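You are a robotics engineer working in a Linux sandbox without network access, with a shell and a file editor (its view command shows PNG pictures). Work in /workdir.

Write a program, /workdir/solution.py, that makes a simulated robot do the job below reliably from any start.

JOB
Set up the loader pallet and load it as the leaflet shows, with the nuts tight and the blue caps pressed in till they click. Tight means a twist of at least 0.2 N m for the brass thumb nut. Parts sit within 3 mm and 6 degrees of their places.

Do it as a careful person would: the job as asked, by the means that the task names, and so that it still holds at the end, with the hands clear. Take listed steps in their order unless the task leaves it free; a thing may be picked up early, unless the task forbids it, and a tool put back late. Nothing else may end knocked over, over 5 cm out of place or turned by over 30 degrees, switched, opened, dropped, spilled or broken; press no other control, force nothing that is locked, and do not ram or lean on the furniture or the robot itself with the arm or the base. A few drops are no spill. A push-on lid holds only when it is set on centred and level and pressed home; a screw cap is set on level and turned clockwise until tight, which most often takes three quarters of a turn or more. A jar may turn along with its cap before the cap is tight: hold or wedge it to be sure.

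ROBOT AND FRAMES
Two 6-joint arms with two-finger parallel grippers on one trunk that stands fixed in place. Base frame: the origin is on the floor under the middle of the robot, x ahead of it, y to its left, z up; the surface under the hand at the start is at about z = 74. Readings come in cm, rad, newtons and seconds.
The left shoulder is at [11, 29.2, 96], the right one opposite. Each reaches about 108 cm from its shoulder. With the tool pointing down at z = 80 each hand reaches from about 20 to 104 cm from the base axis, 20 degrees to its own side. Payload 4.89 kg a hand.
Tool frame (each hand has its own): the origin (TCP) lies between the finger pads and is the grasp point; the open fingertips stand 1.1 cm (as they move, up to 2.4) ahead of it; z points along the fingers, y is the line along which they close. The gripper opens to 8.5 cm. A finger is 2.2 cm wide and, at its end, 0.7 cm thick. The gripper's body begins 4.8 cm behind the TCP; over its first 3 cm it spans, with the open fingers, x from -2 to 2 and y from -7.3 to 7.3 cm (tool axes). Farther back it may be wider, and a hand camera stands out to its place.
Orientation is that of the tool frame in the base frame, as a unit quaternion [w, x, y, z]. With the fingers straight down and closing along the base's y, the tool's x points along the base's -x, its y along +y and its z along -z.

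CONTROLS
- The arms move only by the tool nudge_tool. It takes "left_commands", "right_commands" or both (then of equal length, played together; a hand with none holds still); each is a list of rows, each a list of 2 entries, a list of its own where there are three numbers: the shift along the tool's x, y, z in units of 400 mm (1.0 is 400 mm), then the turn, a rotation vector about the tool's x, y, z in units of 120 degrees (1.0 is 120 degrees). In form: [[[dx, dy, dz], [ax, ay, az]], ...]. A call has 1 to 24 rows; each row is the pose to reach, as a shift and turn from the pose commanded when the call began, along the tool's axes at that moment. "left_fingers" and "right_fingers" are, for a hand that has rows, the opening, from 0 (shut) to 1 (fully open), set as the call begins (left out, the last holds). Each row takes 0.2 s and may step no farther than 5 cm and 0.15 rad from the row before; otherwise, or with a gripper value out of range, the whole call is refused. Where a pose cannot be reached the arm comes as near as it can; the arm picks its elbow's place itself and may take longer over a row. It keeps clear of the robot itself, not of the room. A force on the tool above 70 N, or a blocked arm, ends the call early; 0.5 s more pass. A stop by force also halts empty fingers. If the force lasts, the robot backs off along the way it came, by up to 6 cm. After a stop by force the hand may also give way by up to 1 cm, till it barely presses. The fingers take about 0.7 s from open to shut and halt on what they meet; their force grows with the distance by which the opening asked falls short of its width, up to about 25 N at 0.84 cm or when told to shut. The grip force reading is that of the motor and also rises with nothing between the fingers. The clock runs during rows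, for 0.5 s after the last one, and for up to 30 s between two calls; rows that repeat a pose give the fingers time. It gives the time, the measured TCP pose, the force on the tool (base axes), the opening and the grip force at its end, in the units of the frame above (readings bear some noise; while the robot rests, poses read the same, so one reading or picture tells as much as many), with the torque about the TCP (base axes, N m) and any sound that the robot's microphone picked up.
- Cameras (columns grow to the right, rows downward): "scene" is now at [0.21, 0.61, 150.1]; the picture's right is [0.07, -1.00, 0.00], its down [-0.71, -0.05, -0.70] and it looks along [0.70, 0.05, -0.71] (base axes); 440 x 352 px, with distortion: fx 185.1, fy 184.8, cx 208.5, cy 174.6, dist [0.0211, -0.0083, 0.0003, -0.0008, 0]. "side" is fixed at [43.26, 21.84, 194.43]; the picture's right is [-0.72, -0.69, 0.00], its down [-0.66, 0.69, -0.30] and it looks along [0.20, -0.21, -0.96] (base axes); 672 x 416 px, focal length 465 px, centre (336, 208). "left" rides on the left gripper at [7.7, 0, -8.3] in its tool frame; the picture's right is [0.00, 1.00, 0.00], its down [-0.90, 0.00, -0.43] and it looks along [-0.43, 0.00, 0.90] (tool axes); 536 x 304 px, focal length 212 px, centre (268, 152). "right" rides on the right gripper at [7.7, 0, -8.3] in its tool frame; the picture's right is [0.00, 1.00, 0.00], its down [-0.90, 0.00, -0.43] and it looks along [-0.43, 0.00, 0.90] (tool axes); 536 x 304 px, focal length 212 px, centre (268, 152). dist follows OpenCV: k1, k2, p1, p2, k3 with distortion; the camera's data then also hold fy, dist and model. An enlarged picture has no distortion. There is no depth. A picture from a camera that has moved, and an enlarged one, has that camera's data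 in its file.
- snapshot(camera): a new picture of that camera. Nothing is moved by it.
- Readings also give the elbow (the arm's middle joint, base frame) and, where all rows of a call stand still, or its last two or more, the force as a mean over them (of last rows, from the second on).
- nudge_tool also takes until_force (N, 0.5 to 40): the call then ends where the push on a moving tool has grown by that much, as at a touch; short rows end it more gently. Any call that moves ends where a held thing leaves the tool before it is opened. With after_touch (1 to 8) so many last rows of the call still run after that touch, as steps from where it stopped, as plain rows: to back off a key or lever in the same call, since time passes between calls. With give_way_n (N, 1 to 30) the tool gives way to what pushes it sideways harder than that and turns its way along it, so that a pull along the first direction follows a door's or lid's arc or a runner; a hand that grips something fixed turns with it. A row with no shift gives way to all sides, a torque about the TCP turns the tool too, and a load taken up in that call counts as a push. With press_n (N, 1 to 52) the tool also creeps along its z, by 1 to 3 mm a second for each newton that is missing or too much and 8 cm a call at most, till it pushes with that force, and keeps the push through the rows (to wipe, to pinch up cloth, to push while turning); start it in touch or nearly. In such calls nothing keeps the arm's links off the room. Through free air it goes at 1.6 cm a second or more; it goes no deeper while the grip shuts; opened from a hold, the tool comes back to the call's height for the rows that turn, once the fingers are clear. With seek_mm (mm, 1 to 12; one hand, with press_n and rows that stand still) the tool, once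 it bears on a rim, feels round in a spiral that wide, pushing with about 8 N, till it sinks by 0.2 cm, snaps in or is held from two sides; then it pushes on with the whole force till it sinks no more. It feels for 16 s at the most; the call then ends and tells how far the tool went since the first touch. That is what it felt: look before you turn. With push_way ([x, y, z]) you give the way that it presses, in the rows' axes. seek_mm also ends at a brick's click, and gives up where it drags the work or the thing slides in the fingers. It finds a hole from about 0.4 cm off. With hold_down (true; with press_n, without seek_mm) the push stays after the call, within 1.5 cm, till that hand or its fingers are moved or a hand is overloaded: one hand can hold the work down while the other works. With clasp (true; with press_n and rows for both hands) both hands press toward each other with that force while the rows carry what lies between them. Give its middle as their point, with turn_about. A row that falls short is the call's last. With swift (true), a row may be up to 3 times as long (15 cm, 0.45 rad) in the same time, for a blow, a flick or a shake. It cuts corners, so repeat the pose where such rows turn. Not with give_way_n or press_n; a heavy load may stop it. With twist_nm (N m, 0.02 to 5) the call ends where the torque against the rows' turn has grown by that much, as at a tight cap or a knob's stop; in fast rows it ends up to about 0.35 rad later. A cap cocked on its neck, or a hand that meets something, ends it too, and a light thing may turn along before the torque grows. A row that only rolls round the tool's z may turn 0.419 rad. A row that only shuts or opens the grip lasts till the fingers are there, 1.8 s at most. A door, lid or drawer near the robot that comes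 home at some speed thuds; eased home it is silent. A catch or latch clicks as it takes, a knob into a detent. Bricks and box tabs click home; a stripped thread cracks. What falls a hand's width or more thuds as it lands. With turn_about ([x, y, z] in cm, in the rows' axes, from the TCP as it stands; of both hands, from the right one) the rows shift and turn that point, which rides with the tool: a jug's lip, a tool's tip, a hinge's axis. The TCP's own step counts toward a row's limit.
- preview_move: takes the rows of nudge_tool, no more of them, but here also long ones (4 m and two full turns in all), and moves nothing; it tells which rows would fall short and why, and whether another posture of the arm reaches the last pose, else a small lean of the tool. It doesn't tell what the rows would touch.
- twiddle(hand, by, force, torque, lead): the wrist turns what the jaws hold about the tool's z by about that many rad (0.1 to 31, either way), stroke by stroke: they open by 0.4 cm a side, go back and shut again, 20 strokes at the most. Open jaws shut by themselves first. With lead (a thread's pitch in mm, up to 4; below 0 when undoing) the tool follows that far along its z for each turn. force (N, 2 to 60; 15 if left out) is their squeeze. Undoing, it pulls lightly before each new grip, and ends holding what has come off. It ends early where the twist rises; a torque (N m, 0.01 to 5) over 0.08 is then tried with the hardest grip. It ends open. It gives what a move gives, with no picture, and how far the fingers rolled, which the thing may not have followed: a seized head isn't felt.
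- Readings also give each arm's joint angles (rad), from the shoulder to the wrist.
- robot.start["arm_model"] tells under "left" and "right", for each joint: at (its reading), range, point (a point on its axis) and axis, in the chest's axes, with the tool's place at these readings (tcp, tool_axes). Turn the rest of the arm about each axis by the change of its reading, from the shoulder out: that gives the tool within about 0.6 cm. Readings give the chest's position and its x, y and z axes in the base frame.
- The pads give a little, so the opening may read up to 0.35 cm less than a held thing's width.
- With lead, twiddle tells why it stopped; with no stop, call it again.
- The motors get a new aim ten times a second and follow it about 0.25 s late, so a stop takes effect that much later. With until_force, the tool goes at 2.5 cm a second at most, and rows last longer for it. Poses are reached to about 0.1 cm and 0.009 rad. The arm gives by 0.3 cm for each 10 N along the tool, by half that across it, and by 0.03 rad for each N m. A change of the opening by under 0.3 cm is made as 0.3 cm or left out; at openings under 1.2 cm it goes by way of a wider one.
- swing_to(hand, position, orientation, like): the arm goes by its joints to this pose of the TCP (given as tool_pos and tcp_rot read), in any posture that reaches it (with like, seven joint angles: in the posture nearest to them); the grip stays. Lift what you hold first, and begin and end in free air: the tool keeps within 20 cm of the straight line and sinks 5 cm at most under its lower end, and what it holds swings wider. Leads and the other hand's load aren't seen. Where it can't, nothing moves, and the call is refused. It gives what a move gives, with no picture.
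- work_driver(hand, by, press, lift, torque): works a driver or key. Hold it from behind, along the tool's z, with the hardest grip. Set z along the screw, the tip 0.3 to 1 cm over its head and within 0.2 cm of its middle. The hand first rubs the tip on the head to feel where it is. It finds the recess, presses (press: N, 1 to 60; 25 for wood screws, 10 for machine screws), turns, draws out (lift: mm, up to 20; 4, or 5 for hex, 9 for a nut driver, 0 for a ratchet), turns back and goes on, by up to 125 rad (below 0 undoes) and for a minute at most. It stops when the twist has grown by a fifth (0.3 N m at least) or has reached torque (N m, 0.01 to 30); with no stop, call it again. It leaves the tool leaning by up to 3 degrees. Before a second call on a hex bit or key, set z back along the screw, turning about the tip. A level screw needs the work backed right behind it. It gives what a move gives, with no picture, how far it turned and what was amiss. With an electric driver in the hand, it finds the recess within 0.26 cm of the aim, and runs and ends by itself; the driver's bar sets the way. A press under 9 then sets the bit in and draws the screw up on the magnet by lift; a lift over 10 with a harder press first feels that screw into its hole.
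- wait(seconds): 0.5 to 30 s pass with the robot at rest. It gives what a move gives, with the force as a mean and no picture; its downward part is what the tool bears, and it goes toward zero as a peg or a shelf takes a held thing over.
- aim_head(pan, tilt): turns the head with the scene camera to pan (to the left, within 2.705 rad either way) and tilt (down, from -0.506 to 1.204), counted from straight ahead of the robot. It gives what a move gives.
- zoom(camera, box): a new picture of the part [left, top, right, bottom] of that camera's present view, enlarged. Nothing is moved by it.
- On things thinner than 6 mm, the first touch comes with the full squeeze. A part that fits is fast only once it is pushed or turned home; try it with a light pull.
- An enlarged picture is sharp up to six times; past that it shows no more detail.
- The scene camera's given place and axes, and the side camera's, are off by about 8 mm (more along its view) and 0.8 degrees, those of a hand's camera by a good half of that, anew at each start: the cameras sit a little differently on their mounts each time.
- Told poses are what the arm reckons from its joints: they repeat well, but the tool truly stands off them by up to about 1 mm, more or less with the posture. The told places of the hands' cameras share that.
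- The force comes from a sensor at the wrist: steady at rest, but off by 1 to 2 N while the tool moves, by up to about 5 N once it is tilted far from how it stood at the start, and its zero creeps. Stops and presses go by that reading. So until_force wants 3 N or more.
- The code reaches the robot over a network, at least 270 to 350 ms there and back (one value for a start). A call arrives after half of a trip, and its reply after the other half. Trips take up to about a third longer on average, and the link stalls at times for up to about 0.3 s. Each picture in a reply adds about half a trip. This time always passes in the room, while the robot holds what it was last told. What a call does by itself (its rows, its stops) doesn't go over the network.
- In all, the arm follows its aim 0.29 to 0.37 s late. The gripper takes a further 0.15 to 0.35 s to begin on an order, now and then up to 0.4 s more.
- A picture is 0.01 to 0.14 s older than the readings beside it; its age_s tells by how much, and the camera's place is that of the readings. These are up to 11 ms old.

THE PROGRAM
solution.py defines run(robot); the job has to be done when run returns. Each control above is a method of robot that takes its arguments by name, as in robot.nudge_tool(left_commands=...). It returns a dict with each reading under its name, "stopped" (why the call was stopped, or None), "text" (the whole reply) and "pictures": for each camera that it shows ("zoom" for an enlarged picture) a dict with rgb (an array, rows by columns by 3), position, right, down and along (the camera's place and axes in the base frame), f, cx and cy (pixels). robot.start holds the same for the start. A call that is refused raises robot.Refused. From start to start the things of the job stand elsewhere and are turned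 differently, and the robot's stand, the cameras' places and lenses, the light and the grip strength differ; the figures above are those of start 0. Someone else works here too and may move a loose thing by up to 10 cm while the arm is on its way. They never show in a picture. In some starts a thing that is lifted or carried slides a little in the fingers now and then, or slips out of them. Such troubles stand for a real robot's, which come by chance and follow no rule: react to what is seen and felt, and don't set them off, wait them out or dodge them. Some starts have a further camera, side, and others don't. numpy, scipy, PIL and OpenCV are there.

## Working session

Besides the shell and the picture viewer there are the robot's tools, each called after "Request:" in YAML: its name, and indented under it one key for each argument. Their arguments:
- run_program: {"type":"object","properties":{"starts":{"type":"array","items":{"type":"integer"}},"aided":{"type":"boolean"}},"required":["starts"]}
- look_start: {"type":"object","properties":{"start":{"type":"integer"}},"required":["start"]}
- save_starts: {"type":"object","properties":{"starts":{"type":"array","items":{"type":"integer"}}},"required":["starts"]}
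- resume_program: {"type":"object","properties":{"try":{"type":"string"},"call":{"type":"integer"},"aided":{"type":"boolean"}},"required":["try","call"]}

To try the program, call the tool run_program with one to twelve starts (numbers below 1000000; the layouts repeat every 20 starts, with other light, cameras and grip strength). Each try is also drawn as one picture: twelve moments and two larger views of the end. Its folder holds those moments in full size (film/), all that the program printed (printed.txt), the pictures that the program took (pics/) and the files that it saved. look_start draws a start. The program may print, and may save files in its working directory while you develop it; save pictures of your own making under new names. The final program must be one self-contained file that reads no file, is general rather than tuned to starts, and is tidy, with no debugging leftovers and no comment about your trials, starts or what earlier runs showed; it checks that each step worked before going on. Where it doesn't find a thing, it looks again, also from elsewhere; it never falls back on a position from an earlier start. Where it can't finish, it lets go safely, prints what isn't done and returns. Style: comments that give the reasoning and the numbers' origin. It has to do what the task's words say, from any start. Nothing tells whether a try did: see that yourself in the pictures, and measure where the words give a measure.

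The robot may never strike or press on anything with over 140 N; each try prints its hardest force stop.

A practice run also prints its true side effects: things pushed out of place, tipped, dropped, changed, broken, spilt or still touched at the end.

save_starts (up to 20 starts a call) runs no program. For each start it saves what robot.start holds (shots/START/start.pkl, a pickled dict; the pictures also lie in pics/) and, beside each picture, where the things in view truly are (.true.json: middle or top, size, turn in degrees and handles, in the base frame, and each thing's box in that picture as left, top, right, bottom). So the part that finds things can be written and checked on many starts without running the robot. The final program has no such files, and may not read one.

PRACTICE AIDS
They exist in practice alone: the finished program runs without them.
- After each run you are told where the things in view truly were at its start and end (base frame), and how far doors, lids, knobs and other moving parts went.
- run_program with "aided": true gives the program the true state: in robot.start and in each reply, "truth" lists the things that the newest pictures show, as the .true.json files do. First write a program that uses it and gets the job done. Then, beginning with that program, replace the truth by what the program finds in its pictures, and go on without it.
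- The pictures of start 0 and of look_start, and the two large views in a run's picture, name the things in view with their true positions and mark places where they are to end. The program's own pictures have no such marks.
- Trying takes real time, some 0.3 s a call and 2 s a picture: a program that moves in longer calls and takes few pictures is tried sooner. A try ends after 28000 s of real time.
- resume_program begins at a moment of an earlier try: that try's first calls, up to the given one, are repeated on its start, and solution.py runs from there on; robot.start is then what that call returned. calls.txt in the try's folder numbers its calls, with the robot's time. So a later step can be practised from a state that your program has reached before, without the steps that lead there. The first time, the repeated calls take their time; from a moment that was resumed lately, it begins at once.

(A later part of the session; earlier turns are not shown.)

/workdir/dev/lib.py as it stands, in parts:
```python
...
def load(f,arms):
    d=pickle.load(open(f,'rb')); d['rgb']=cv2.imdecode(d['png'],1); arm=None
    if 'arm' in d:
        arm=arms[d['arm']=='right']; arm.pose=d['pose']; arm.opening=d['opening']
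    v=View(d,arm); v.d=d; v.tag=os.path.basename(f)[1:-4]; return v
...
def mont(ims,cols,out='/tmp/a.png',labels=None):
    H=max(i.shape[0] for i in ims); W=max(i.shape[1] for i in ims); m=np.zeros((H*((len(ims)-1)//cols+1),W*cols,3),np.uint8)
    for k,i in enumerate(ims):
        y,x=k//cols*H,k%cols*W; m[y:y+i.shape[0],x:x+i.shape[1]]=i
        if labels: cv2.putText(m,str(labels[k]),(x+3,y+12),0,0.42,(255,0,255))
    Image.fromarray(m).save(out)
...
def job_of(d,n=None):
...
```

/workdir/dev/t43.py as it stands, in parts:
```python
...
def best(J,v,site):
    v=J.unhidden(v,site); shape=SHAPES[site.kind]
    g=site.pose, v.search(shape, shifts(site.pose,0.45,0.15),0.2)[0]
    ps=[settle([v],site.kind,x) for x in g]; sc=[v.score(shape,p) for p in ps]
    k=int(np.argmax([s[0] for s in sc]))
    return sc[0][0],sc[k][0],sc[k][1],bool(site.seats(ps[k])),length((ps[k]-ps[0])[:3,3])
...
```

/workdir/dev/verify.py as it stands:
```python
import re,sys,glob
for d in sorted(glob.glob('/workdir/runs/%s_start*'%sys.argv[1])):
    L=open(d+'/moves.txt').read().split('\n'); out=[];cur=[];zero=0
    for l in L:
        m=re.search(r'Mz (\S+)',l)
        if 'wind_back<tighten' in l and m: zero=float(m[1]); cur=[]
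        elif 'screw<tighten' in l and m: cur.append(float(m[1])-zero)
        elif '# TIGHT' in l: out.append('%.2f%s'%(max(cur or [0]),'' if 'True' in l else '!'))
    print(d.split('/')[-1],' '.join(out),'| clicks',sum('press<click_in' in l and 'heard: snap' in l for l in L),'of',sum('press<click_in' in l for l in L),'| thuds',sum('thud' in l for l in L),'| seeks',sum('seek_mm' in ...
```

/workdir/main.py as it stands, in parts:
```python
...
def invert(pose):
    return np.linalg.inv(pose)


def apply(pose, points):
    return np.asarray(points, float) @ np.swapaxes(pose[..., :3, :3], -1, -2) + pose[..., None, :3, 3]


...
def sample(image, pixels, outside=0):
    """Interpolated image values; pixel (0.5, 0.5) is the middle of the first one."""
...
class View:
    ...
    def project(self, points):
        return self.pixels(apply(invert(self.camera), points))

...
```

```bash
cd /workdir; python3 dev/verify.py 025; grep -h SHIFT runs/025_*/moves.txt | grep -c CENTRING; grep -h SHIFT runs/025_*/moves.txt | wc -l; grep SHIFT runs/025_start67/moves.txt; awk '$1+0>1600 || f {f=1; print}' runs/025_start63/moves.txt | grep -e '#' -e 'left the' -e 'grip<' -e 'rise<' | cut -c1-220 | head -120
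```

```text
025_start60 0.31 0.34 0.32 0.32 | clicks 3 of 3 | thuds 0 | seeks 6
025_start61 0.33 0.31 0.32 0.39 | clicks 3 of 3 | thuds 0 | seeks 8
025_start62 0.30 0.29 0.28 0.30 | clicks 3 of 3 | thuds 0 | seeks 5
025_start63 0.32 0.37 0.31 0.34 | clicks 3 of 3 | thuds 1 | seeks 5
025_start64 0.27 0.27 0.24 0.28 | clicks 3 of 3 | thuds 0 | seeks 4
025_start65 0.34 0.32 0.34 0.31 | clicks 3 of 3 | thuds 0 | seeks 4
025_start66 0.28 0.28 0.26 0.26 | clicks 3 of 3 | thuds 1 | seeks 4
025_start67 0.31 0.32 0.32 0.31 | clicks 3 of 3 | thuds 0 | seeks 4
025_start68 0.33 0.31 0.34 0.34 | clicks 3 of 3 | thuds 0 | seeks 4
025_start69 0.25 0.31 0.28 0.31 | clicks 3 of 3 | thuds 0 | seeks 6
20
110
   # SHIFT hub [73.5 -5.9] [ 0.08 -0.04] 
   # SHIFT hub [ 73.5 -21.9] [-0.01  0.08] 
   # SHIFT hub [ 73.5 -13.9] [ 0.01 -0.02] 
   # SHIFT cap [ 73.5 -13.9] [-0.01 -0.01] 
   # SHIFT cap [73.5 -5.9] [ 0.02 -0.12] 
   # SHIFT cap [ 73.5 -21.9] [-0.03  0.1 ] 
   # SHIFT blank [64.7 -6. ] [-0.09  0.15] CENTRING
   # SHIFT blank [64.7 -6. ] [-0.01  0.02] 
   # SHIFT blank [ 64.7 -14. ] [-0.01  0.03] 
   # SHIFT blank [ 64.7 -22. ] [ 0.01 -0.04] 
1607.0 l grip<centre<place rows 2 op 0  -> [59.64, -12.19, 82.11] err [-0.0, -0.03, 0.03] roll -0.39 lean 0 F [-0.3, -0.2, -0.1] Mz 0.00 w 3.36  
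1612.1 l grip<centre<place rows 2 op 5.1  -> [59.63, -12.04, 81.95] err [0.07, -0.02, 0.02] roll -0.39 lean 0 F [-0.7, 0.3, 0.0] Mz 0.03 w 5.08  
1613.7 l follow<rise<centre rows 3 op None  -> [59.62, -12.02, 84.98] err [0.06, 0.0, 0.05] roll -0.39 lean 0 F [-0.7, 0.3, -0.2] Mz 0.00 w 5.08  
   # PLACED 124_review blank [ 0.04  0.01 -0.   -0.   -0.    2.75] [0.66 1.  ]
   # SITE 124_review plate [-0.03 -0.02 -0.    0.    0.    0.07] 
   # SHIFT blank [ 59.6 -12. ] [-0.07 -0.03] 
   # STEP marker view 125 cpu 261
   # PICK marker right cost 0.01 [ 62.8  -46.62  74.  ] tilt 0 dir 8 lean 0 width 0.4 m
1631.0 r grip<pick<step rows 2 op 0  -> [62.92, -46.67, 79.8] err [-0.05, -0.05, -0.04] roll 0.32 lean 0 F [0.4, 0.0, 1.0] Mz 0.00 w 0.40  
1632.7 r follow<rise<pick rows 3 op None  -> [62.9, -46.66, 82.85] err [-0.07, -0.04, 0.01] roll 0.32 lean 0 F [-0.2, 0.3, -0.1] Mz -0.01 w 0.40  
   # STEP marker view 126 cpu 263
1634.3 r follow<travel<hover rows 16 op None  -> [62.84, -46.64, 91.6] err [-1.16, -24.68, -0.03] roll 0.32 lean 0 F [-0.5, 0.1, 0.7] Mz -0.01 w 0.00 stopped in row 4 (right hand): the held thing left the tool; the comma
   # PRINT a marker has left the fingers
   # STEP marker view 126 cpu 263
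   # STRAY 126_look marker [ 63.1 -42.3] 0.59
   # STRAY 127_look marker [ 63.1 -42.3] 0.59
   # IDENT 128_close_look marker at [ 63.07 -42.33  75.6 ] -> [ 63.11 -45.5   75.12] tilt 89 dir 91 score 0.56 cpu 16
   # STEP marker view 130 cpu 282
   # PICK marker right cost 1.54 [ 63.11 -45.5   75.18] tilt 90 dir 91 lean 28 width 2.4 m
1680.7 r grip<pick<step rows 2 op 0  -> [63.09, -43.41, 77.09] err [0.02, -0.07, -0.0] roll -1.47 lean 27 F [-0.9, 0.8, -0.1] Mz 0.04 w 2.36  
1682.3 r follow<rise<pick rows 3 op None  -> [63.06, -43.39, 80.11] err [-0.01, -0.05, 0.02] roll -1.47 lean 27 F [-0.6, 0.2, -0.2] Mz 0.02 w 2.36  
   # STEP marker view 131 cpu 284
   # REST marker ('[ 64.14 -31.9   74.2 ] tilt 10 dir -138', 'lean 53 cost 0.06') cpu 0
   # HOLD 131_set_aside marker [-0. -0.  0.  0.  0.  0.] [0.72 0.73]
1700.4 r grip<let_go<set_aside rows 2 op 5.16  -> [65.33, -30.89, 76.66] err [-0.01, 0.0, 0.0] roll 0.39 lean 53 F [-2.3, 1.2, -1.0] Mz 0.25 w 5.12  
1702.0 r follow<rise<set_aside rows 3 op None  -> [65.3, -30.92, 79.58] err [-0.04, -0.03, -0.08] roll 0.39 lean 53 F [-1.7, 0.7, -1.8] Mz 0.16 w 5.12  
   # STEP marker view 132 cpu 286
   # IDENT 134_close_look marker at [ 64.29 -32.04  76.9 ] -> [ 64.31 -32.1   74.07] tilt 0 dir 163 score 0.72 cpu 18
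   # STEP marker view 136 cpu 308
   # PICK marker right cost 0.03 [ 64.29 -32.09  74.  ] tilt 0 dir 163 lean 0 width 0.4 m
1748.1 r grip<pick<step rows 2 op 0  -> [64.28, -31.99, 79.86] err [0.0, 0.01, 0.02] roll 2.34 lean 0 F [0.1, 0.3, 1.6] Mz -0.01 w 0.40  
1749.6 r follow<rise<pick rows 3 op None  -> [64.21, -31.98, 82.86] err [-0.07, 0.02, 0.02] roll 2.34 lean 0 F [-0.5, -0.1, 0.2] Mz -0.01 w 0.40  
   # STEP marker view 137 cpu 309
1751.6 r follow<travel<hover rows 10 op None  -> [64.24, -29.85, 91.67] err [0.24, -7.92, -0.02] roll 2.16 lean 0 F [-0.7, 0.3, 0.6] Mz 0.00 w 0.00 stopped in row 6 (right hand): the held thing left the tool; the command
   # PRINT a marker has left the fingers
   # STEP marker view 137 cpu 309
   # IDENT 139_close_look marker at [ 65.57 -37.92  76.9 ] -> [ 65.19 -36.36  75.16] tilt 88 dir -77 score 0.68 cpu 18
   # STEP marker view 141 cpu 331
   # PICK marker right cost 3.51 [ 65.19 -36.36  75.18] tilt 90 dir -77 lean 7 width 2.4 m
1801.9 r grip<pick<step rows 2 op 0  -> [65.55, -38.02, 76.8] err [-0.02, -0.01, 0.03] roll 2.01 lean 7 F [0.1, -0.4, 1.3] Mz 0.01 w 2.36  
1803.5 r follow<rise<pick rows 3 op None  -> [65.55, -38.03, 79.79] err [-0.02, -0.02, 0.02] roll 2.01 lean 7 F [-0.8, -0.5, 0.9] Mz -0.03 w 2.36  
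   # STEP marker view 142 cpu 333
   # REST marker ('[ 59.22 -32.09  75.08] tilt 66 dir -177', 'lean 17 cost 0.06') cpu 1
   # HOLD 142_set_aside marker [-0.06 -0.03  0.   -0.    0.   -0.  ] [0.67 0.66]
1821.3 r grip<let_go<set_aside rows 2 op 5.16  -> [58.29, -32.08, 77.17] err [0.0, 0.0, 0.0] roll 0.09 lean 17 F [-0.6, -0.5, 0.6] Mz -0.01 w 5.20  
1822.9 r follow<rise<set_aside rows 3 op None  -> [58.28, -32.11, 80.15] err [-0.01, -0.03, -0.02] roll 0.10 lean 17 F [-1.2, -0.7, 0.1] Mz -0.02 w 5.20  
   # STEP marker view 143 cpu 336
   # STRAY 143_look marker [ 55.9 -31.4] 0.53
   # STRAY 144_look marker [ 55.9 -31.4] 0.52
   # IDENT 145_close_look marker at [ 55.89 -31.4   75.6 ] -> [ 58.92 -31.72  75.37] tilt 96 dir 174 score 0.69 cpu 16
   # STEP marker view 147 cpu 356
   # PICK marker right cost 3.53 [ 58.94 -31.72  75.17] tilt 90 dir 174 lean 7 width 2.4 m
1867.2 r grip<pick<step rows 2 op 0  -> [57.26, -31.53, 76.8] err [0.01, 0.02, 0.04] roll -0.05 lean 7 F [-0.2, 0.4, 0.7] Mz 0.00 w 2.36  
1868.7 r follow<rise<pick rows 3 op None  -> [57.24, -31.53, 79.83] err [-0.01, 0.02, 0.07] roll -0.05 lean 7 F [0.0, -0.1, 0.2] Mz -0.02 w 2.36  
   # STEP marker view 148 cpu 358
   # REST marker ('[ 70.01 -32.07  75.07] tilt 66 dir -177', 'lean 17 cost 0.00') cpu 1
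   # HOLD 148_set_aside marker [-0.05  0.    0.   -0.    0.    0.  ] [0.66 0.66]
1884.7 r grip<let_go<set_aside rows 2 op 5.16  -> [69.12, -32.23, 77.19] err [0.0, 0.0, 0.0] roll 0.10 lean 17 F [-0.8, -0.2, 0.7] Mz -0.01 w 5.20  
1886.3 r follow<rise<set_aside rows 3 op None  -> [69.09, -32.2, 80.22] err [-0.03, 0.03, 0.03] roll 0.10 lean 17 F [-0.3, -0.1, 0.1] Mz -0.01 w 5.20  
   # STEP marker view 149 cpu 361
   # STRAY 149_look marker [ 66.9 -32.8] 0.58
   # STRAY 150_look marker [ 66.9 -32.8] 0.56
   # IDENT 151_close_look marker at [ 66.89 -32.75  75.6 ] -> [ 69.91 -32.24  75.29] tilt 92 dir -169 score 0.69 cpu 17
   # STEP marker view 153 cpu 381
   # PICK marker right cost 1.48 [ 69.91 -32.24  75.18] tilt 90 dir -169 lean 28 width 2.4 m
1931.0 r grip<pick<step rows 2 op 0  -> [67.79, -32.57, 77.1] err [-0.0, 0.07, 0.01] roll 0.28 lean 27 F [0.3, 1.1, 1.5] Mz -0.08 w 2.36  
1932.7 r follow<rise<pick rows 3 op None  -> [67.73, -32.59, 80.06] err [-0.06, 0.05, -0.03] roll 0.28 lean 27 F [0.3, 0.2, 0.4] Mz -0.03 w 2.36  
   # STEP marker view 154 cpu 383
   # REST marker ('[ 56.47 -31.75  74.2 ] tilt 10 dir -78', 'lean 53 cost 0.06') cpu 0
   # HOLD 154_set_aside marker [-0.07  0.01  0.    0.    0.    0.  ] [0.69 0.69]
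1949.4 r grip<let_go<set_aside rows 2 op 5.16  -> [56.18, -30.26, 76.79] err [0.0, 0.0, 0.0] roll 1.34 lean 53 F [-0.2, 1.6, -1.8] Mz -0.05 w 5.12  
1951.0 r follow<rise<set_aside rows 3 op None  -> [56.15, -30.28, 79.75] err [-0.03, -0.02, -0.04] roll 1.35 lean 53 F [-0.5, 1.3, -2.1] Mz -0.04 w 5.12  
   # STEP marker view 155 cpu 385
   # STRAY 155_look marker [ 54.5 -35.2] 0.53
   # STRAY 156_look marker [ 54.6 -35.2] 0.53
   # IDENT 157_close_look marker at [ 54.53 -35.19  75.6 ] -> [ 57.6  -35.12  75.3 ] tilt 94 dir -176 score 0.72 cpu 12
   # STEP marker view 159 cpu 400
   # PICK marker right cost 3.52 [ 57.61 -35.12  75.19] tilt 90 dir -176 lean 7 width 2.4 m
1994.0 r grip<pick<step rows 2 op 0  -> [55.89, -35.25, 76.75] err [-0.03, -0.02, -0.03] roll 0.21 lean 7 F [-0.2, 0.0, 0.4] Mz -0.01 w 2.36  
1995.7 r follow<rise<pick rows 3 op None  -> [55.88, -35.24, 79.72] err [-0.04, -0.01, -0.06] roll 0.21 lean 7 F [0.0, -0.2, 0.1] Mz -0.01 w 2.36  
   # STEP marker view 160 cpu 402
   # REST marker ('[ 64.35 -36.    75.09] tilt 66 dir 76', 'lean 17 cost 0.05') cpu 1
   # HOLD 160_set_aside marker [ 0.02 -0.01 -0.    0.   -0.    0.  ] [0.64 0.6 ]
2013.0 r grip<let_go<set_aside rows 2 op 5.16  -> [64.58, -35.11, 77.19] err [0.0, 0.0, 0.01] roll -1.57 lean 17 F [-0.6, -0.1, 1.4] Mz -0.02 w 5.20  
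2014.6 r follow<rise<set_aside rows 3 op None  -> [64.61, -35.13, 80.15] err [0.03, -0.02, -0.03] roll -1.57 lean 17 F [-0.2, 0.5, 1.2] Mz -0.02 w 5.20  
   # STEP marker view 161 cpu 405
   # STRAY 161_look marker [ 65.8 -32.9] 0.53
   # STRAY 162_look marker [ 65.8 -32.9] 0.53
   # IDENT 163_close_look marker at [ 65.79 -32.87  75.6 ] -> [ 64.58 -35.82  75.15] tilt 89 dir 68 score 0.71 cpu 17
   # STEP marker view 165 cpu 426
   # PICK marker right cost 3.49 [ 64.58 -35.82  75.18] tilt 90 dir 68 lean 7 width 2.4 m
2058.8 r grip<pick<step rows 2 op 0  -> [65.2, -34.26, 76.77] err [-0.01, -0.01, -0.01] roll 1.24 lean 7 F [-0.9, 0.6, 0.8] Mz 0.03 w 2.36  
2060.4 r follow<rise<pick rows 3 op None  -> [65.13, -34.23, 79.75] err [-0.08, 0.02, -0.03] roll 1.24 lean 7 F [-0.7, -0.4, -0.4] Mz 0.01 w 2.36  
   # STEP marker view 166 cpu 428
   # REST marker ('[ 56.95 -36.05  75.08] tilt 66 dir 98', 'lean 17 cost 0.02') cpu 1
2064.1 r follow<travel<hover rows 10 op None  -> [56.94, -35.12, 89.01] err [0.12, 0.04, -0.03] roll 1.99 lean 17 F [-0.4, 0.4, 0.4] Mz -0.01 w 0.00 stopped in row 10 (right hand): the held thing left the tool; the comma
   # PRINT a marker has left the fingers
   # STEP marker view 166 cpu 429
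   # STRAY 166_look marker [ 60.5 -35.3] 0.55
   # STRAY 167_look marker [ 60.5 -35.3] 0.54
   # IDENT 168_close_look marker at [ 60.5  -35.26  75.6 ] -> [ 58.73 -32.68  75.26] tilt 91 dir -56 score 0.72 cpu 9
   # STEP marker view 170 cpu 442
   # PICK marker right cost 3.52 [ 58.73 -32.68  75.18] tilt 90 dir -56 lean 7 width 2.4 m
2106.3 r grip<pick<step rows 2 op 0  -> [59.7, -34.13, 76.77] err [0.02, -0.05, -0.0] roll 2.32 lean 7 F [-1.1, 0.8, 1.2] Mz -0.02 w 2.36  
2107.8 r follow<rise<pick rows 3 op None  -> [59.71, -34.13, 79.76] err [0.03, -0.05, -0.01] roll 2.32 lean 7 F [-0.3, 0.1, -0.2] Mz -0.02 w 2.36  
   # STEP marker view 171 cpu 444
   # REST marker ('[ 73.62 -32.29  75.08] tilt 66 dir 179', 'lean 17 cost 0.07') cpu 1
   # HOLD 171_set_aside marker [-0.04 -0.01  0.    0.   -0.    0.  ] [0.68 0.68]
2125.9 r grip<let_go<set_aside rows 2 op 5.16  -> [72.64, -32.21, 77.1] err [-0.01, 0.05, 0.05] roll 0.03 lean 17 F [-1.4, 0.3, 0.6] Mz 0.00 w 5.20  
2127.4 r follow<rise<set_aside rows 3 op None  -> [72.63, -32.2, 80.12] err [-0.02, 0.06, 0.07] roll 0.03 lean 17 F [-1.1, 0.0, 0.4] Mz -0.01 w 5.20  
   # STEP marker view 172 cpu 447
   # STRAY 172_look marker [ 70.2 -32.6] 0.58
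   # STRAY 173_look marker [ 70.2 -32.6] 0.56
   # IDENT 174_close_look marker at [ 70.24 -32.57  75.6 ] -> [ 73.23 -32.18  75.29] tilt 92 dir -173 score 0.66 cpu 17
   # STEP marker view 176 cpu 468
   # PICK marker right cost 1.49 [ 73.23 -32.18  75.19] tilt 90 dir -173 lean 28 width 2.4 m
2174.0 r grip<pick<step rows 2 op 0  -> [71.12, -32.45, 77.1] err [0.03, 0.01, -0.0] roll 0.20 lean 28 F [0.3, 0.4, 1.2] Mz -0.05 w 2.36  
2175.6 r follow<rise<pick rows 3 op None  -> [71.1, -32.48, 80.07] err [0.01, -0.02, -0.03] roll 0.20 lean 28 F [0.6, 0.7, 0.3] Mz -0.07 w 2.36  
   # STEP marker view 177 cpu 470
   # REST marker ('[ 59.81 -31.89  74.2 ] tilt 10 dir -43', 'lean 53 cost 0.07') cpu 0
```

```bash
cd /workdir; n=$(grep -n 'PRINT a marker does not' runs/025_start68/moves.txt | cut -d: -f1); sed -n "$((n-8)),$((n+14))p" runs/025_start68/moves.txt | cut -c1-250; echo; n=$(grep -n 'PRINT a nut did not take' runs/025_start61/moves.txt | cut -d: -f1); sed -n "$((n-14)),$((n+16))p" runs/025_start61/moves.txt | cut -c1-250; grep -c STEP runs/025_*/moves.txt
```

```text
   # SITE 093_review plate [ 0.08  0.01 -0.    0.    0.    0.16] 
   # SHIFT blank [ 74.6 -17. ] [0.03 0.08] 
   # STEP marker view 94 cpu 178
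   # PICK marker right cost 0.02 [ 94.62 -54.44  74.  ] tilt 0 dir -41 lean 0 width 0.4 m
1353.6 l follow<travel<park rows 19 op None  -> [42.04, 55.98, 108.11] err [0.04, -0.02, 0.11] roll -0.73 lean 0 F [0.3, -0.6, 0.2] Mz 0.00 w 5.08  
1357.4 r follow<travel<hover rows 13 op 2.2  -> [94.68, -54.45, 88.19] err [0.06, -0.01, -0.07] roll -0.06 lean 0 F [0.0, 0.5, 0.0] Mz 0.02 w 2.16  
1360.7 r follow<travel<hover rows 2 op 2.2  -> [94.67, -54.35, 88.29] err [0.03, 0.04, 0.03] roll -0.26 lean 0 F [-0.2, 0.4, -0.1] Mz 0.00 w 2.16  
1363.8 r follow<travel<hover rows 2 op 2.2  -> [94.61, -54.46, 88.3] err [-0.01, -0.06, 0.04] roll -0.09 lean 0 F [0.9, 0.2, 0.5] Mz -0.02 w 2.16  
   # PRINT a marker does not show where it stands
   # STEP marker view 97 cpu 182
1369.3 r follow<travel<face rows 13 op 8.5  -> [91.91, -59.14, 94.4] err [-0.03, -0.01, 0.01] roll -1.69 lean 11 F [-0.3, 0.7, -0.3] Mz -0.01 w 8.50  
1375.5 r follow<travel<face rows 5 op 8.5  -> [94.58, -55.25, 89.85] err [0.01, -0.01, -0.02] roll -1.31 lean 11 F [-0.1, 0.2, -0.4] Mz 0.03 w 8.50  
1380.8 r follow<travel<face rows 19 op 8.5  -> [94.95, -53.66, 89.83] err [-0.02, 0.07, -0.04] roll 1.38 lean 11 F [0.1, 0.4, 0.5] Mz 0.01 w 8.50  
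   # IDENT 099_close_look marker at [ 94.57 -54.43  76.9 ] -> [ 94.6  -54.39  74.35] tilt 2 dir 79 score 0.70 cpu 17
   # STEP marker view 101 cpu 203
   # PICK marker right cost 0.05 [ 94.61 -54.29  74.  ] tilt 0 dir 79 lean 0 width 0.4 m
1401.7 r follow<travel<hover rows 11 op 2.2  -> [94.63, -54.31, 88.27] err [0.02, -0.02, 0.01] roll -0.14 lean 0 F [-0.1, 0.3, 0.6] Mz 0.03 w 2.20  
1407.9 r feel<pick<step rows 17 op None {'until_force': 4.0} -> [94.67, -54.44, 79.86] err [-0.0, -0.05, 0.02] roll -0.08 lean 0 F [-0.1, 0.1, 0.6] Mz 0.02 w 2.20  
1409.8 r grip<pick<step rows 2 op 0  -> [94.67, -54.44, 79.87] err [-0.0, -0.05, 0.03] roll -0.07 lean 0 F [0.5, 0.4, 1.1] Mz 0.02 w 0.40  
1411.4 r follow<rise<pick rows 3 op None  -> [94.63, -54.43, 82.82] err [-0.04, -0.04, -0.02] roll -0.07 lean 0 F [-0.5, 0.2, 0.0] Mz 0.01 w 0.40  
   # STEP marker view 102 cpu 204
1415.1 r follow<travel<hover rows 13 op None  -> [79.03, -26.83, 91.77] err [0.02, 0.04, 0.05] roll -1.59 lean 0 F [-0.7, 0.1, 0.3] Mz 0.00 w 0.40  
   # HOLD 102_place marker [ 0.04  0.01 -0.   -0.   -0.   -0.  ] [0.74 0.77]

699.4 r grip<pick<step rows 2 op 0  -> [66.93, 22.46, 76.85] err [0.03, 0.03, 0.02] roll 1.05 lean 0 F [-0.1, -0.3, -0.1] Mz 0.01 w 2.73  
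700.9 r follow<rise<pick rows 3 op None  -> [66.93, 22.38, 79.89] err [0.03, -0.05, 0.06] roll 1.06 lean 0 F [-0.3, 0.0, -2.0] Mz 0.00 w 2.73  
   # STEP nut view 62 cpu 139
704.6 r follow<travel<hover rows 13 op None  -> [64.74, -17.8, 85.85] err [0.04, -0.01, -0.0] roll 1.13 lean 0 F [-0.3, 0.0, -1.4] Mz 0.00 w 2.73  
   # HOLD 062_place nut [ 0.11 -0.01  0.    0.   -0.   -0.  ] [0.4 0.6]
   # SITE 062_place stud_tip [-0.19 -0.06 -0.   -0.   -0.    0.  ] 
708.6 r feel<insert<place rows 9 op None {'until_force': 4.0} -> [64.57, -17.76, 81.43] err [0.05, -0.02, 0.01] roll 1.13 lean 0 F [-0.5, -0.7, -1.3] Mz 0.01 w 2.73  
710.5 r feel<insert<place rows 5 op None {'until_force': 5.0} -> [64.51, -17.81, 80.85] err [-0.01, -0.07, 0.3] roll 1.13 lean 0 F [-0.8, -0.7, -0.1] Mz 0.01 w 2.73 stopped in row 5 (right hand): the force on the tool changed by as much as was asked;
728.1 r press<insert<place rows 5 op None {'press_n': 8, 'seek_mm': 3} -> [64.52, -17.9, 80.88] err [0.01, -0.09, 0.03] roll 1.13 lean 1 F [0.7, 4.4, -2.2] Mz 0.00 w 2.73  the right tool went since the first touch: [-0.02, -0.09, 0.05]
   # INSERT nut gap 0.18 True xy [ 0.  -0.1]
733.6 r screw<start_nut<place rows 23 op None  -> [64.51, -17.8, 80.86] err [0.03, 0.24, 0.04] roll -2.09 lean 1 F [0.8, 7.5, -1.1] Mz 0.01 w 2.73  
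734.8 r follow<glide<holds_fast rows 1 op None  -> [64.5, -17.8, 80.92] err [-0.01, 0.0, 0.06] roll -2.09 lean 1 F [0.4, 2.0, -1.1] Mz 0.02 w 2.73  
736.0 r follow<glide<holds_fast rows 1 op None  -> [64.52, -17.91, 81.1] err [0.01, -0.11, 0.02] roll -2.09 lean 1 F [0.0, -0.5, -1.2] Mz 0.01 w 2.73  
737.4 r follow<glide<holds_fast rows 1 op None  -> [64.49, -17.88, 80.9] err [-0.02, -0.08, 0.04] roll -2.09 lean 1 F [-1.9, 0.4, -1.2] Mz 0.01 w 2.68  
   # PRINT a nut did not take the thread
   # STEP nut view 63 cpu 140
743.1 r follow<travel<hover rows 23 op None  -> [64.77, -17.8, 85.83] err [-0.01, -0.09, -0.02] roll 0.61 lean 0 F [-0.1, -0.5, -1.5] Mz 0.00 w 2.68  
   # HOLD 063_place nut [-0.01  0.01  0.    0.    0.    0.  ] [0.47 0.46]
   # SITE 063_place stud_tip [-0.2  -0.05 -0.   -0.   -0.    0.  ] 
747.2 r feel<insert<place rows 9 op None {'until_force': 4.0} -> [64.61, -17.78, 81.42] err [0.04, 0.0, 0.0] roll 0.61 lean 0 F [-0.2, -0.3, -1.4] Mz 0.01 w 2.68  
749.1 r feel<insert<place rows 5 op None {'until_force': 5.0} -> [64.54, -17.76, 80.8] err [-0.03, 0.02, 0.25] roll 0.61 lean 0 F [0.1, 0.0, -0.1] Mz 0.02 w 2.68 stopped in row 5 (right hand): the force on the tool changed by as much as was asked; th
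754.4 r press<insert<place rows 5 op None {'press_n': 8, 'seek_mm': 3} -> [64.52, -17.77, 80.79] err [-0.02, -0.01, -0.01] roll 0.60 lean 1 F [1.0, 0.1, 0.5] Mz 0.00 w 2.68 stopped in row 5 (right hand): it sank and bears again, or is held from two s
   # INSERT nut gap 0.09 True xy [-0.02  0.03]
760.0 r screw<start_nut<place rows 23 op None  -> [64.51, -17.86, 80.73] err [0.1, 0.04, 0.0] roll -2.60 lean 1 F [3.4, 3.1, -2.2] Mz 0.04 w 2.68  
761.2 r follow<glide<holds_fast rows 1 op None  -> [64.52, -17.86, 80.73] err [0.01, 0.0, 0.0] roll -2.60 lean 1 F [0.5, 0.1, -1.1] Mz 0.00 w 2.68  
762.3 r follow<glide<holds_fast rows 1 op None  -> [64.52, -17.86, 80.73] err [0.01, 0.0, -0.22] roll -2.60 lean 1 F [0.7, -0.2, -6.6] Mz -0.01 w 2.68  
763.5 r follow<glide<holds_fast rows 1 op None  -> [64.52, -17.85, 80.73] err [0.01, 0.01, 0.0] roll -2.60 lean 1 F [-0.6, -0.1, -4.3] Mz 0.01 w 2.68  
765.0 r grip<let_go<place rows 2 op 3.7  -> [64.53, -17.84, 80.89] err [0.02, 0.02, 0.16] roll -2.60 lean 0 F [0.0, -0.7, -0.8] Mz 0.00 w 3.63  
766.2 r follow<glide<wind_back rows 1 op None  -> [64.5, -17.84, 80.88] err [-0.07, -0.06, 0.17] roll -2.60 lean 0 F [0.1, -0.5, -1.1] Mz 0.00 w 3.63  
770.0 r screw<wind_back<tighten rows 14 op None  -> [64.57, -17.74, 80.85] err [0.02, 0.03, 0.09] roll 2.75 lean 0 F [-0.1, -0.3, -0.8] Mz 0.01 w 3.63  
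771.8 r grip<tighten<place rows 2 op 0  -> [64.57, -17.8, 80.84] err [0.02, -0.03, 0.08] roll 2.75 lean 0 F [-0.8, -2.8, -0.6] Mz 0.02 w 2.68  
runs/025_start60/moves.txt:61
runs/025_start61/moves.txt:41
runs/025_start62/moves.txt:42
runs/025_start63/moves.txt:77
runs/025_start64/moves.txt:42
runs/025_start65/moves.txt:46
runs/025_start66/moves.txt:43
runs/025_start67/moves.txt:43
runs/025_start68/moves.txt:44
runs/025_start69/moves.txt:42
```

```bash
cd /workdir/dev; cat > t46.py <<'P'
from lib import *
ims=[];labels=[]
for d in ['021_start%d'%s for s in range(40,50)]+['022_start%d'%s for s in range(50,60)]:
    J=job_of(d); L=J.bench.furniture[0]; best=None
    pts=L.points
    for f in sorted(glob.glob(f'../runs/{d}/v*.pkl'))[:36]:
        v=load(f,J.arms); px=v.project(pts); inside=np.all((px>0)&(px<v.size),1).mean()
        rel=apply(invert(v.camera),pts)
        area=cv2.contourArea(cv2.convexHull(px.astype(np.float32)))*inside**6*(rel[:,2].min()>1)
        if best is None or area>best[0]: best=(area,v)
    v=best[1]; loc=apply(invert(L.pose),pts)
    top=loc[loc[:,2]>loc[:,2].max()-0.3].mean(0); bot=loc[loc[:,2]<loc[:,2].min()+0.3]; bot=bot[bot[:,1]<bot[:,1].min()+0.3].mean(0)
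    w=loc[:,0].max()
    u,t=np.meshgrid(np.linspace(-w,w,300),np.linspace(0,1,220))
    P=top*(1-t[...,None])+bot*t[...,None]; P[...,0]=u
    ims.append(sample(v.image,v.project(apply(L.pose,P))).clip(0,255).astype(np.uint8)); labels.append(d[-2:])
mont(ims,5,labels=labels)
P
python3 t46.py
```

```text
(no output)
```

View /tmp/a.png

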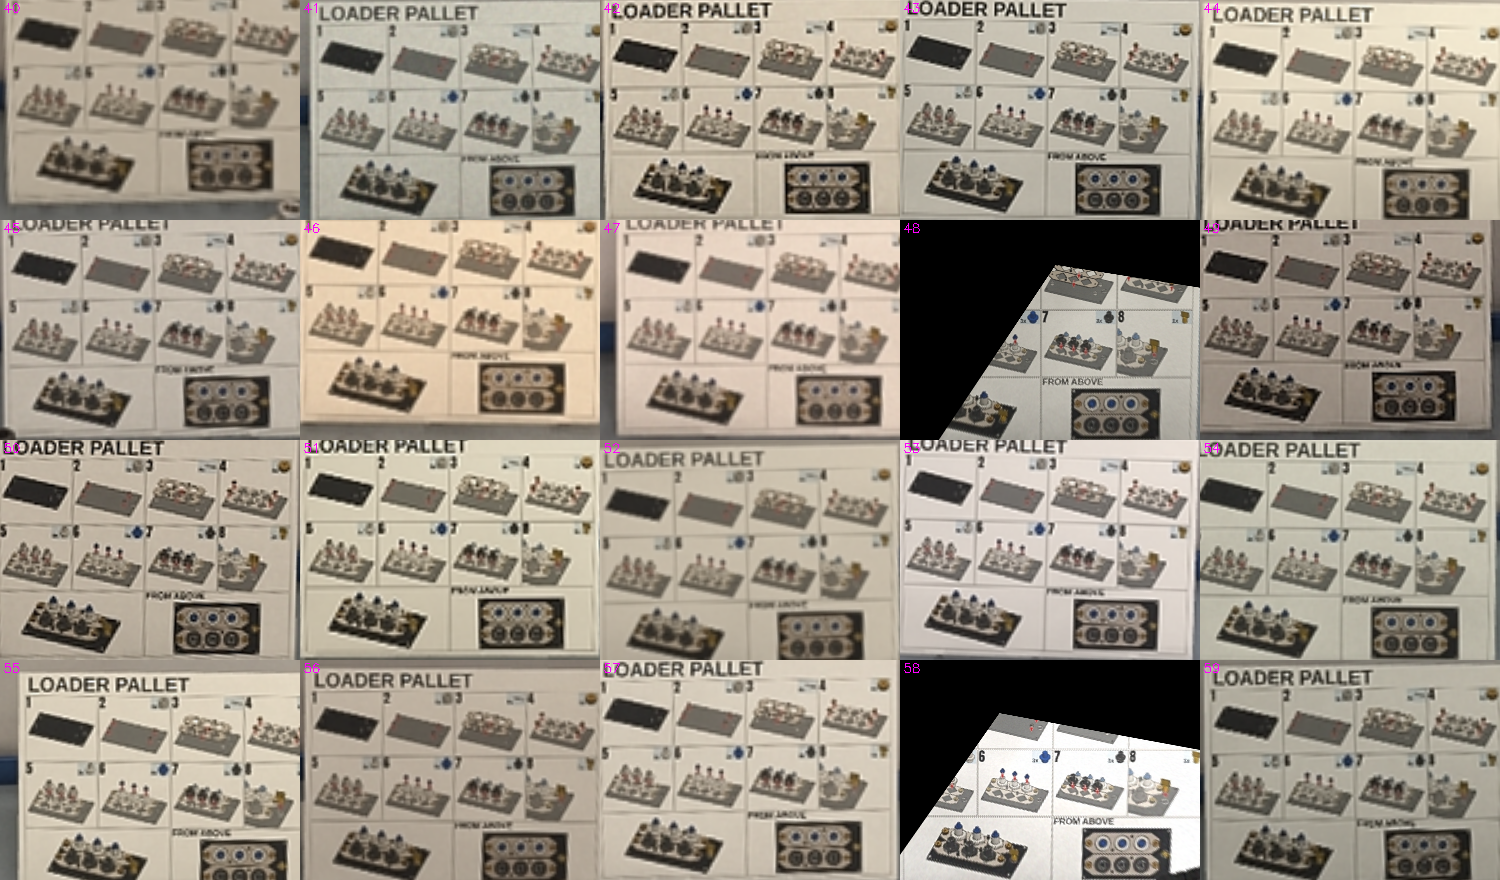

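```bash
cd /workdir; cat src/a_geometry.py; sed -n '1,/^class Thing/p' src/d_scene.py
```

```text
"""Sets up the loader pallet and loads it in the leaflet's order.

Spacers, pocket plates, thumb nuts, finished hubs (back row), blue caps, cast
blanks (front row), lot marker.  Every part has an edge model that is fitted to
the hand cameras' pictures: to find it, to see how it lies in the fingers, and
to check it at its place.  Lengths are in cm, angles in rad, poses 4 x 4.
"""
import copy
import itertools

import cv2
import numpy as np
from scipy import ndimage
from scipy.spatial import cKDTree
from scipy.spatial.transform import Rotation


class Trouble(Exception):
    """A step did not work out; the caller may look again and repeat it."""


class Lost(Trouble):
    """A part is no longer where it was known to be."""

    def __init__(self, thing, how):
        super().__init__(f'a {thing.kind} {how}')
        self.thing = thing


class Stuck(Exception):
    """There is no way to go on."""


# ------------------------------------------------------------------- poses

UP = np.array([0.0, 0.0, 1.0])
DOWN = np.diag([-1.0, 1.0, -1.0, 1.0])   # fingers down, closing along y


def frame(position=(0, 0, 0), turn=(0, 0, 0)):
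    """Pose, or array of poses, from positions and rotation vectors."""
    position, turn = np.broadcast_arrays(np.array(position, float), np.array(turn, float))
    pose = np.tile(np.eye(4), position.shape[:-1] + (1, 1))
    matrices = Rotation.from_rotvec(turn.reshape(-1, 3).copy()).as_matrix()
    pose[..., :3, :3] = matrices.reshape(position.shape + (3,))
    pose[..., :3, 3] = position
    return pose


def spin(yaw):
    return frame(turn=np.multiply.outer(yaw, UP))


def lean(tilt):
    """Tool orientation with the fingers leaning toward +x by tilt."""
    return frame(turn=np.multiply.outer(tilt, [0, -1, 0])) @ DOWN


def raised(pose, height):
    return frame(np.multiply.outer(height, UP)) @ pose


def invert(pose):
    return np.linalg.inv(pose)


def apply(pose, points):
    return np.asarray(points, float) @ np.swapaxes(pose[..., :3, :3], -1, -2) + pose[..., None, :3, 3]


def spot(pose, point):
    return pose[..., :3, :3] @ np.asarray(point, float) + pose[..., :3, 3]


def turn_of(pose):
    return Rotation.from_matrix(pose[..., :3, :3]).as_rotvec()


def angle_between(poses, other):
    return np.arccos(np.clip(((poses[..., :3, :3] * other[:3, :3]).sum((-1, -2)) - 1) / 2, -1, 1))


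def yaw_of(pose):
    return np.arctan2(pose[..., 1, 0], pose[..., 0, 0])


def tilt_of(pose):
    return np.arccos(np.clip(pose[..., 2, 2], -1, 1))


def wrap(angle):
    return (angle + np.pi) % (2 * np.pi) - np.pi


def length(vectors):
    return np.linalg.norm(vectors, axis=-1)


def unit(vectors):
    return vectors / (length(vectors)[..., None] + 1e-12)


def lattice(*axes):
    """All combinations of the axes' values, one to a row."""
    return np.stack(np.meshgrid(*axes, indexing='ij'), -1).reshape(-1, len(axes)).astype(float)


def span(half, step):
    count = int(round(half / step))
    return np.arange(-count, count + 1) * step


def ring_of(radius, count):
    angles = np.arange(count) * 2 * np.pi / count
    return radius * np.stack([np.cos(angles), np.sin(angles)], 1)


def rectangle(x0, x1, y0, y1):
    return [(x0, y0), (x1, y0), (x1, y1), (x0, y1)]


def along_loop(loop, step):
    """Evenly spread points on a polygon's sides, and the sides' directions."""
    points, directions = [], []
    for a, b in zip(loop, np.roll(loop, -1, 0)):
        count = max(1, int(round(length(b - a) / step)))
        points.append(a + np.outer((np.arange(count) + 0.5) / count, b - a))
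        directions.append(np.tile(unit(b - a), (count, 1)))
    return np.vstack(points), np.vstack(directions)


def at_height(points, z):
    return np.column_stack([points, np.full(len(points), float(z))])


# ------------------------------------------------------------------ shapes

class Section:
    """A plane region, shrunk by a hair so that its own border lies outside."""

    def __init__(self, loops):
        corners = np.vstack(loops)
        self.scale = min(100.0, 1500 / np.ptp(corners, axis=0).max())
        self.origin = corners.min(0) - 3 / self.scale
        size = np.ceil(np.ptp(corners, axis=0) * self.scale).astype(int) + 7
        mask = np.zeros(size[::-1], np.uint8)
        cv2.fillPoly(mask, [np.round((loop - self.origin) * self.scale).astype(np.int32) for loop in loops], 1)
        self.mask = cv2.erode(mask, np.ones((5, 5), np.uint8)) > 0

    def holds(self, a, b):
        rows, columns = self.mask.shape
        column = np.clip(np.round((a - self.origin[0]) * self.scale), 0, columns - 1).astype(int)
        row = np.clip(np.round((b - self.origin[1]) * self.scale), 0, rows - 1).astype(int)
        return self.mask[row, column]


class Turned:
    """A solid of revolution about z; the profile lists (radius, height) anticlockwise."""

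    def __init__(self, profile, at=(0, 0, 0)):
        self.profile, self.pose = np.array(profile, float), frame(at)
        solid_core = np.outer(self.profile[:, 0] == 0, [0.1, 0])   # the axis is no border
        self.section = Section([self.profile - solid_core])

    def contains(self, points):
        return self.section.holds(length(points[..., :2]), points[..., 2])

    def edges(self, eye):
        """The profile's circles, and the flanks' outlines as seen from the eye."""
        points, directions = [], []
        for (r, z), (r2, z2) in zip(self.profile, np.roll(self.profile, -1, 0)):
            if r > 0:
                circle = ring_of(r, int(np.clip(40 * r, 24, 64)))
                points.append(at_height(circle, z))
                directions.append(at_height(circle[:, ::-1] * [-1, 1] / r, 0))
            if z2 - z > 0.3:
                grazing = (r + (r2 - r) * (eye[2] - z) / (z2 - z)) / (length(eye[:2]) + 1e-6)
                for side in (-1, 1) if abs(grazing) < 0.95 else ():
                    angle = np.arctan2(eye[1], eye[0]) + side * np.arccos(grazing)
                    a, b = np.array([[r, r, z], [r2, r2, z2]]) * [np.cos(angle), np.sin(angle), 1]
                    count = int((z2 - z) / 0.2)
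                    points.append(a + np.outer((np.arange(count) + 0.5) / count, b - a))
                    directions.append(np.tile(unit(b - a), (count, 1)))
        return np.vstack(points), np.vstack(directions)

    def skin(self):
        outline = np.vstack([self.profile, along_loop(self.profile, 0.8)[0]])
        points = np.vstack([at_height(ring_of(r, int(14 * r) + 1), z) for r, z in outline])
        return points[np.unique(np.round(points / 0.25), axis=0, return_index=True)[1]]


class Slab:
    """Polygons (an outline, then its holes) drawn out from one height to another."""

    def __init__(self, loops, bottom, top, step, pose=np.eye(4)):
        self.loops = [np.array(loop, float) for loop in loops]
        self.bottom, self.top, self.step, self.pose = bottom, top, step, pose
        self.section = Section(self.loops)
        sides = [along_loop(loop, step) for loop in self.loops]
        self.rim, self.rim_directions = (np.vstack(part) for part in zip(*sides))

    def contains(self, points):
        between = (points[..., 2] > self.bottom + 0.02) & (points[..., 2] < self.top - 0.02)
        return between & self.section.holds(points[..., 0], points[..., 1])

    def edges(self, eye):
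        points = [at_height(self.rim, self.top), at_height(self.rim, self.bottom)]
        directions = [at_height(self.rim_directions, 0)] * 2
        if self.top - self.bottom > 2:
            for z in np.arange(self.bottom + self.step / 2, self.top, self.step):
                points.append(at_height(self.loops[0], z))
                directions.append(np.tile(UP, (len(self.loops[0]), 1)))
        return np.vstack(points), np.vstack(directions)

    def skin(self):
        low, high = self.loops[0].min(0), self.loops[0].max(0)
        face = lattice(np.arange(low[0], high[0], self.step), np.arange(low[1], high[1], self.step))
        face = face[self.section.holds(face[:, 0], face[:, 1])]
        levels = np.linspace(self.top, self.bottom, int((self.top - self.bottom) / 1.4) + 1)
        return np.vstack([at_height(face, self.top)] + [at_height(self.rim, z) for z in levels])


class Shape:
    """A rigid thing made of solids."""

    # Steps along a line of sight: fine near the edge, then as far as the tallest part.
    STEPS = np.r_[np.arange(0.04, 0.5, 0.04), np.arange(0.5, 9, 0.15)]

    def __init__(self, *solids):
        self.solids = solids
        self.skin = np.vstack([apply(solid.pose, solid.skin()) for solid in solids])
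        self.low, self.high = self.skin.min(0), self.skin.max(0)
        self.radius = length(self.skin[:, :2]).max()
        self.middle = np.array([0, 0, (self.low[2] + self.high[2]) / 2])
        self.size = max(self.radius, self.high[2] - self.middle[2])

    def contains(self, points):
        return np.any([solid.contains(apply(invert(solid.pose), points)) for solid in self.solids], 0)

    def edges(self, eye):
        """Points on the edges that show from the eye, and the edges' directions."""
        points, directions = [], []
        for solid in self.solids:
            p, d = solid.edges(spot(invert(solid.pose), eye))
            points.append(apply(solid.pose, p))
            directions.append(d @ solid.pose[:3, :3].T)
        points, directions = np.vstack(points), np.vstack(directions)
        sight = points[:, None] + self.STEPS[:, None] * unit(eye - points)[:, None]
        shown = ~self.contains(sight).any(1)
        return points[shown], directions[shown]


def cylinder(radius, bottom, top, at=(0, 0, 0)):
    return Turned([(0, bottom), (radius, bottom), (radius, top), (0, top)], at)


# The sizes below were measured in enlarged hand-camera pictures.  A part's
# origin is the middle of its underside.  The pallet's origin is on its top,
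# amid the studs; x runs along it toward the ring, y toward the back row.
TABLE_Z = 74.0
PALLET_THICK, SPACER_HIGH, PLATE_THICK, HUB_HIGH = 1.2, 1.5, 0.5, 7.2
STUD_X, ROW_Y, STUD_HIGH, RING_X, RING_HIGH = 13.8, 4.4, 2.92, 17.9, 0.88
POCKETS_X = (-8.0, 0.0, 8.0)
POST = np.array([4.0, 2.8])
CAP_PLUG = 1.12                     # how far a clicked cap reaches into the hub
PALLET_OUTLINE = rectangle(-16.41, 19.96, -10.43, 10.43)
LETTERING = [rectangle(-8.5, 8.5, 8.4 * side, 10.2 * side) for side in (-1, 1)]
STUDS = [(x, y) for y in (ROW_Y, -ROW_Y) for x in (-STUD_X, STUD_X)]


def stud(at=(0, 0, 0), bottom=0.0):
    return Turned([(0, bottom), (0.4, bottom), (0.4, STUD_HIGH - 0.1), (0.3, STUD_HIGH), (0, STUD_HIGH)], at)


def spacer(at=(0, 0, 0)):
    return Turned([(0.45, 0), (1, 0), (1, 1.43), (0.94, 1.5), (0.5, 1.5), (0.44, 1.44)], at)


def socket(at=(0, 0, 0)):
    return Turned([(1.26, 0), (1.69, 0), (1.69, RING_HIGH), (1.26, RING_HIGH)], at)


PLATE_BODY = Slab(
    [[(15.3, -1.8), (15.3, 1.8), (12, 4.2), (-12, 4.2), (-15.3, 1.8), (-15.3, -1.8), (-12, -4.2), (12, -4.2)]]
    + [ring_of(3.54, 4) + (x, 0) for x in POCKETS_X]
    + [ring_of(0.463, 20) + (x, 0) for x in (-STUD_X, STUD_X)], 0, PLATE_THICK, 0.5)
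PALLET_BODY = Slab([PALLET_OUTLINE], -PALLET_THICK, 0, 0.6)
PALLET_FITTINGS = [stud((x, y, 0)) for x, y in STUDS] + [socket((RING_X, 0, 0))]

SHAPES = {
    'spacer': Shape(spacer()),
    'nut': Shape(Turned([(0.44, 0), (0.97, 0), (0.97, 0.5), (1.36, 0.53), (1.36, 1.54), (1.3, 1.6),
                         (0.48, 1.6), (0.43, 1.54)])),
    'cap': Shape(Turned([(0, 0), (0.93, 0), (0.95, CAP_PLUG), (1.48, CAP_PLUG), (1.48, 1.4), (0.69, 1.4),
                         (0.69, 2.9), (0, 2.9)])),
    'hub': Shape(Turned([(0, 0), (2.3, 0), (2.3, 2.6), (3.3, 2.6), (3.3, 3.3), (3.05, 3.6), (1.8, 3.63),
                         (1.6, 3.85), (1.6, 7.08), (1.5, 7.2), (1.1, 7.2), (1, 7.08), (1, 0.2), (0, 0.2)])),
    'blank': Shape(Turned([(0.95, 0), (2.28, 0), (2.34, 2.65), (3.34, 2.65), (3.35, 3.5), (1.9, 3.8),
                           (1.7, 4), (1.63, 7.15), (1.5, 7.3), (0.98, 7.3)])),
    'marker': Shape(cylinder(1.19, 0, 2.8), Slab([rectangle(-2, 2, -0.2, 0.2)], 2.8, 5.8, 0.3)),
    'plate': Shape(PLATE_BODY, *[cylinder(0.6, 0.5, 2.3, (*(side * POST), 0)) for side in (-1, 1)]),
    'pallet': Shape(PALLET_BODY, *PALLET_FITTINGS),
    'outline': Shape(PALLET_BODY),
    'fittings': Shape(*PALLET_FITTINGS),
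    'stud': Shape(stud()),
    'stud tip': Shape(stud(bottom=SPACER_HIGH + PLATE_THICK)),
    'spaced pallet': Shape(PALLET_BODY, *PALLET_FITTINGS, *[spacer((x, y, 0)) for x, y in STUDS]),
    'socket': Shape(socket()),
    # An A3 sheet that leans back on a stand; the origin is the middle of its lower edge.
    'leaflet': Shape(Slab([rectangle(-21.1, 21.1, 0, 29.7)], -0.2, 0, 1.0, frame(turn=(np.radians(58.5), 0, 0)))),
    'bin': Shape(Slab([rectangle(-7.4, 7.4, -11.2, 11.2)], 0, 12.8, 1.0)),
}
COUNTS = {'spacer': 4, 'plate': 2, 'nut': 4, 'hub': 3, 'cap': 3, 'blank': 3, 'marker': 1}
LARGE = ('hub', 'blank')
MOST_TILT = {'spacer': np.pi / 2}    # it is the same both ways up


def attitudes(kind):
    """The ways in which a part may lie with its middle at the origin, each with the yaws that it may have."""
    rolls = np.arange(6 if kind == 'marker' else 1) * np.pi / 6    # the others are round
    for tilt, roll in itertools.product(np.arange(0, MOST_TILT.get(kind, np.pi) + 0.01, np.pi / 12), rolls):
        count = max(1, int(round(24 * np.sin(tilt))))
        pose = frame(turn=(0, tilt, 0)) @ spin(roll) @ frame(-SHAPES[kind].middle)
        yield pose, np.arange(count) * 2 * np.pi / count


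# ----------------------------------------------------------------- gripper

FULL_OPENING = 8.5
PAD_HALF = 1.1
# The hand camera in the tool frame as the robot's description gives it; its
# axes are the picture's right, down and the line of sight.
CAMERA_PITCH = np.arcsin(0.4303)
CAMERA_MOUNT = frame((7.7, 0, -8.29), (0, -CAMERA_PITCH, 0)) @ spin(np.pi / 2)


def fingertip(opening):
    """How far the tips stand ahead of the TCP: they swing on 5.7 cm links."""
    return np.sqrt(5.715 ** 2 - (opening / 2 - 0.5) ** 2) - 3.27


def hand_boxes(opening):
    """The gripper as boxes (low corner, high corner) in the tool frame; the fingers come first."""
    y, z = opening / 2, fingertip(opening)
    finger = [((-PAD_HALF, y, z - 3.8), (PAD_HALF, y + 0.7, z)),               # pad
              ((-PAD_HALF, y + 0.7, z - 4.3), (PAD_HALF, y + 1.3, z - 0.6)),   # its back
              ((-2, y, -5), (2, y + 3.1, z - 4.2))]                            # knuckle
    other = [((a[0], -b[1], a[2]), (b[0], -a[1], b[2])) for a, b in finger]
    body = [((-2, -7.3, -11), (2, 7.3, -4.8)),         # outer links
            ((-3.8, -4.2, -22), (3.8, 4.2, -7.8)),     # housing
            ((-5.5, -1.8, -16), (0, 1.8, -8.3)),       # plug
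            ((0, -2.3, -16), (9.8, 2.3, -7.4))]        # camera
    return np.array(finger + other + body, float)


def corners_of(boxes):
    return np.vstack([lattice(*np.transpose(box)) for box in boxes])


def box_distance(points, boxes):
    """Distance from each point to the nearest box; below zero inside one."""
    nearest = np.inf
    for low, high in boxes:
        outside = np.maximum(low - points, points - high)
        nearest = np.minimum(nearest, length(np.maximum(outside, 0)) + np.minimum(outside.max(-1), 0))
    return nearest


def sight_blocked(eye, points, boxes):
    """Whether the line from the eye to each point passes through a box."""
    rate = 1 / (points - eye + 1e-9)
    blocked = np.zeros(points.shape[:-1], bool)
    for low, high in boxes:
        a, b = (low - eye) * rate, (high - eye) * rate
        enters, leaves = np.minimum(a, b).max(-1), np.maximum(a, b).min(-1)
        blocked |= (enters < leaves) & (leaves > 0) & (enters < 1)
    return blocked


# ------------------------------------------------------------------- scene

WORK_AREA = (-63, 63, -29, 37)          # the table top within reach, in the pallet's frame
REST_HIGH = 1.4                         # the wooden rests that the plates come on
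UNSEEN, BARE, WOOD, OTHER = range(4)    # what a spot of the table looks like


class Thing:
```

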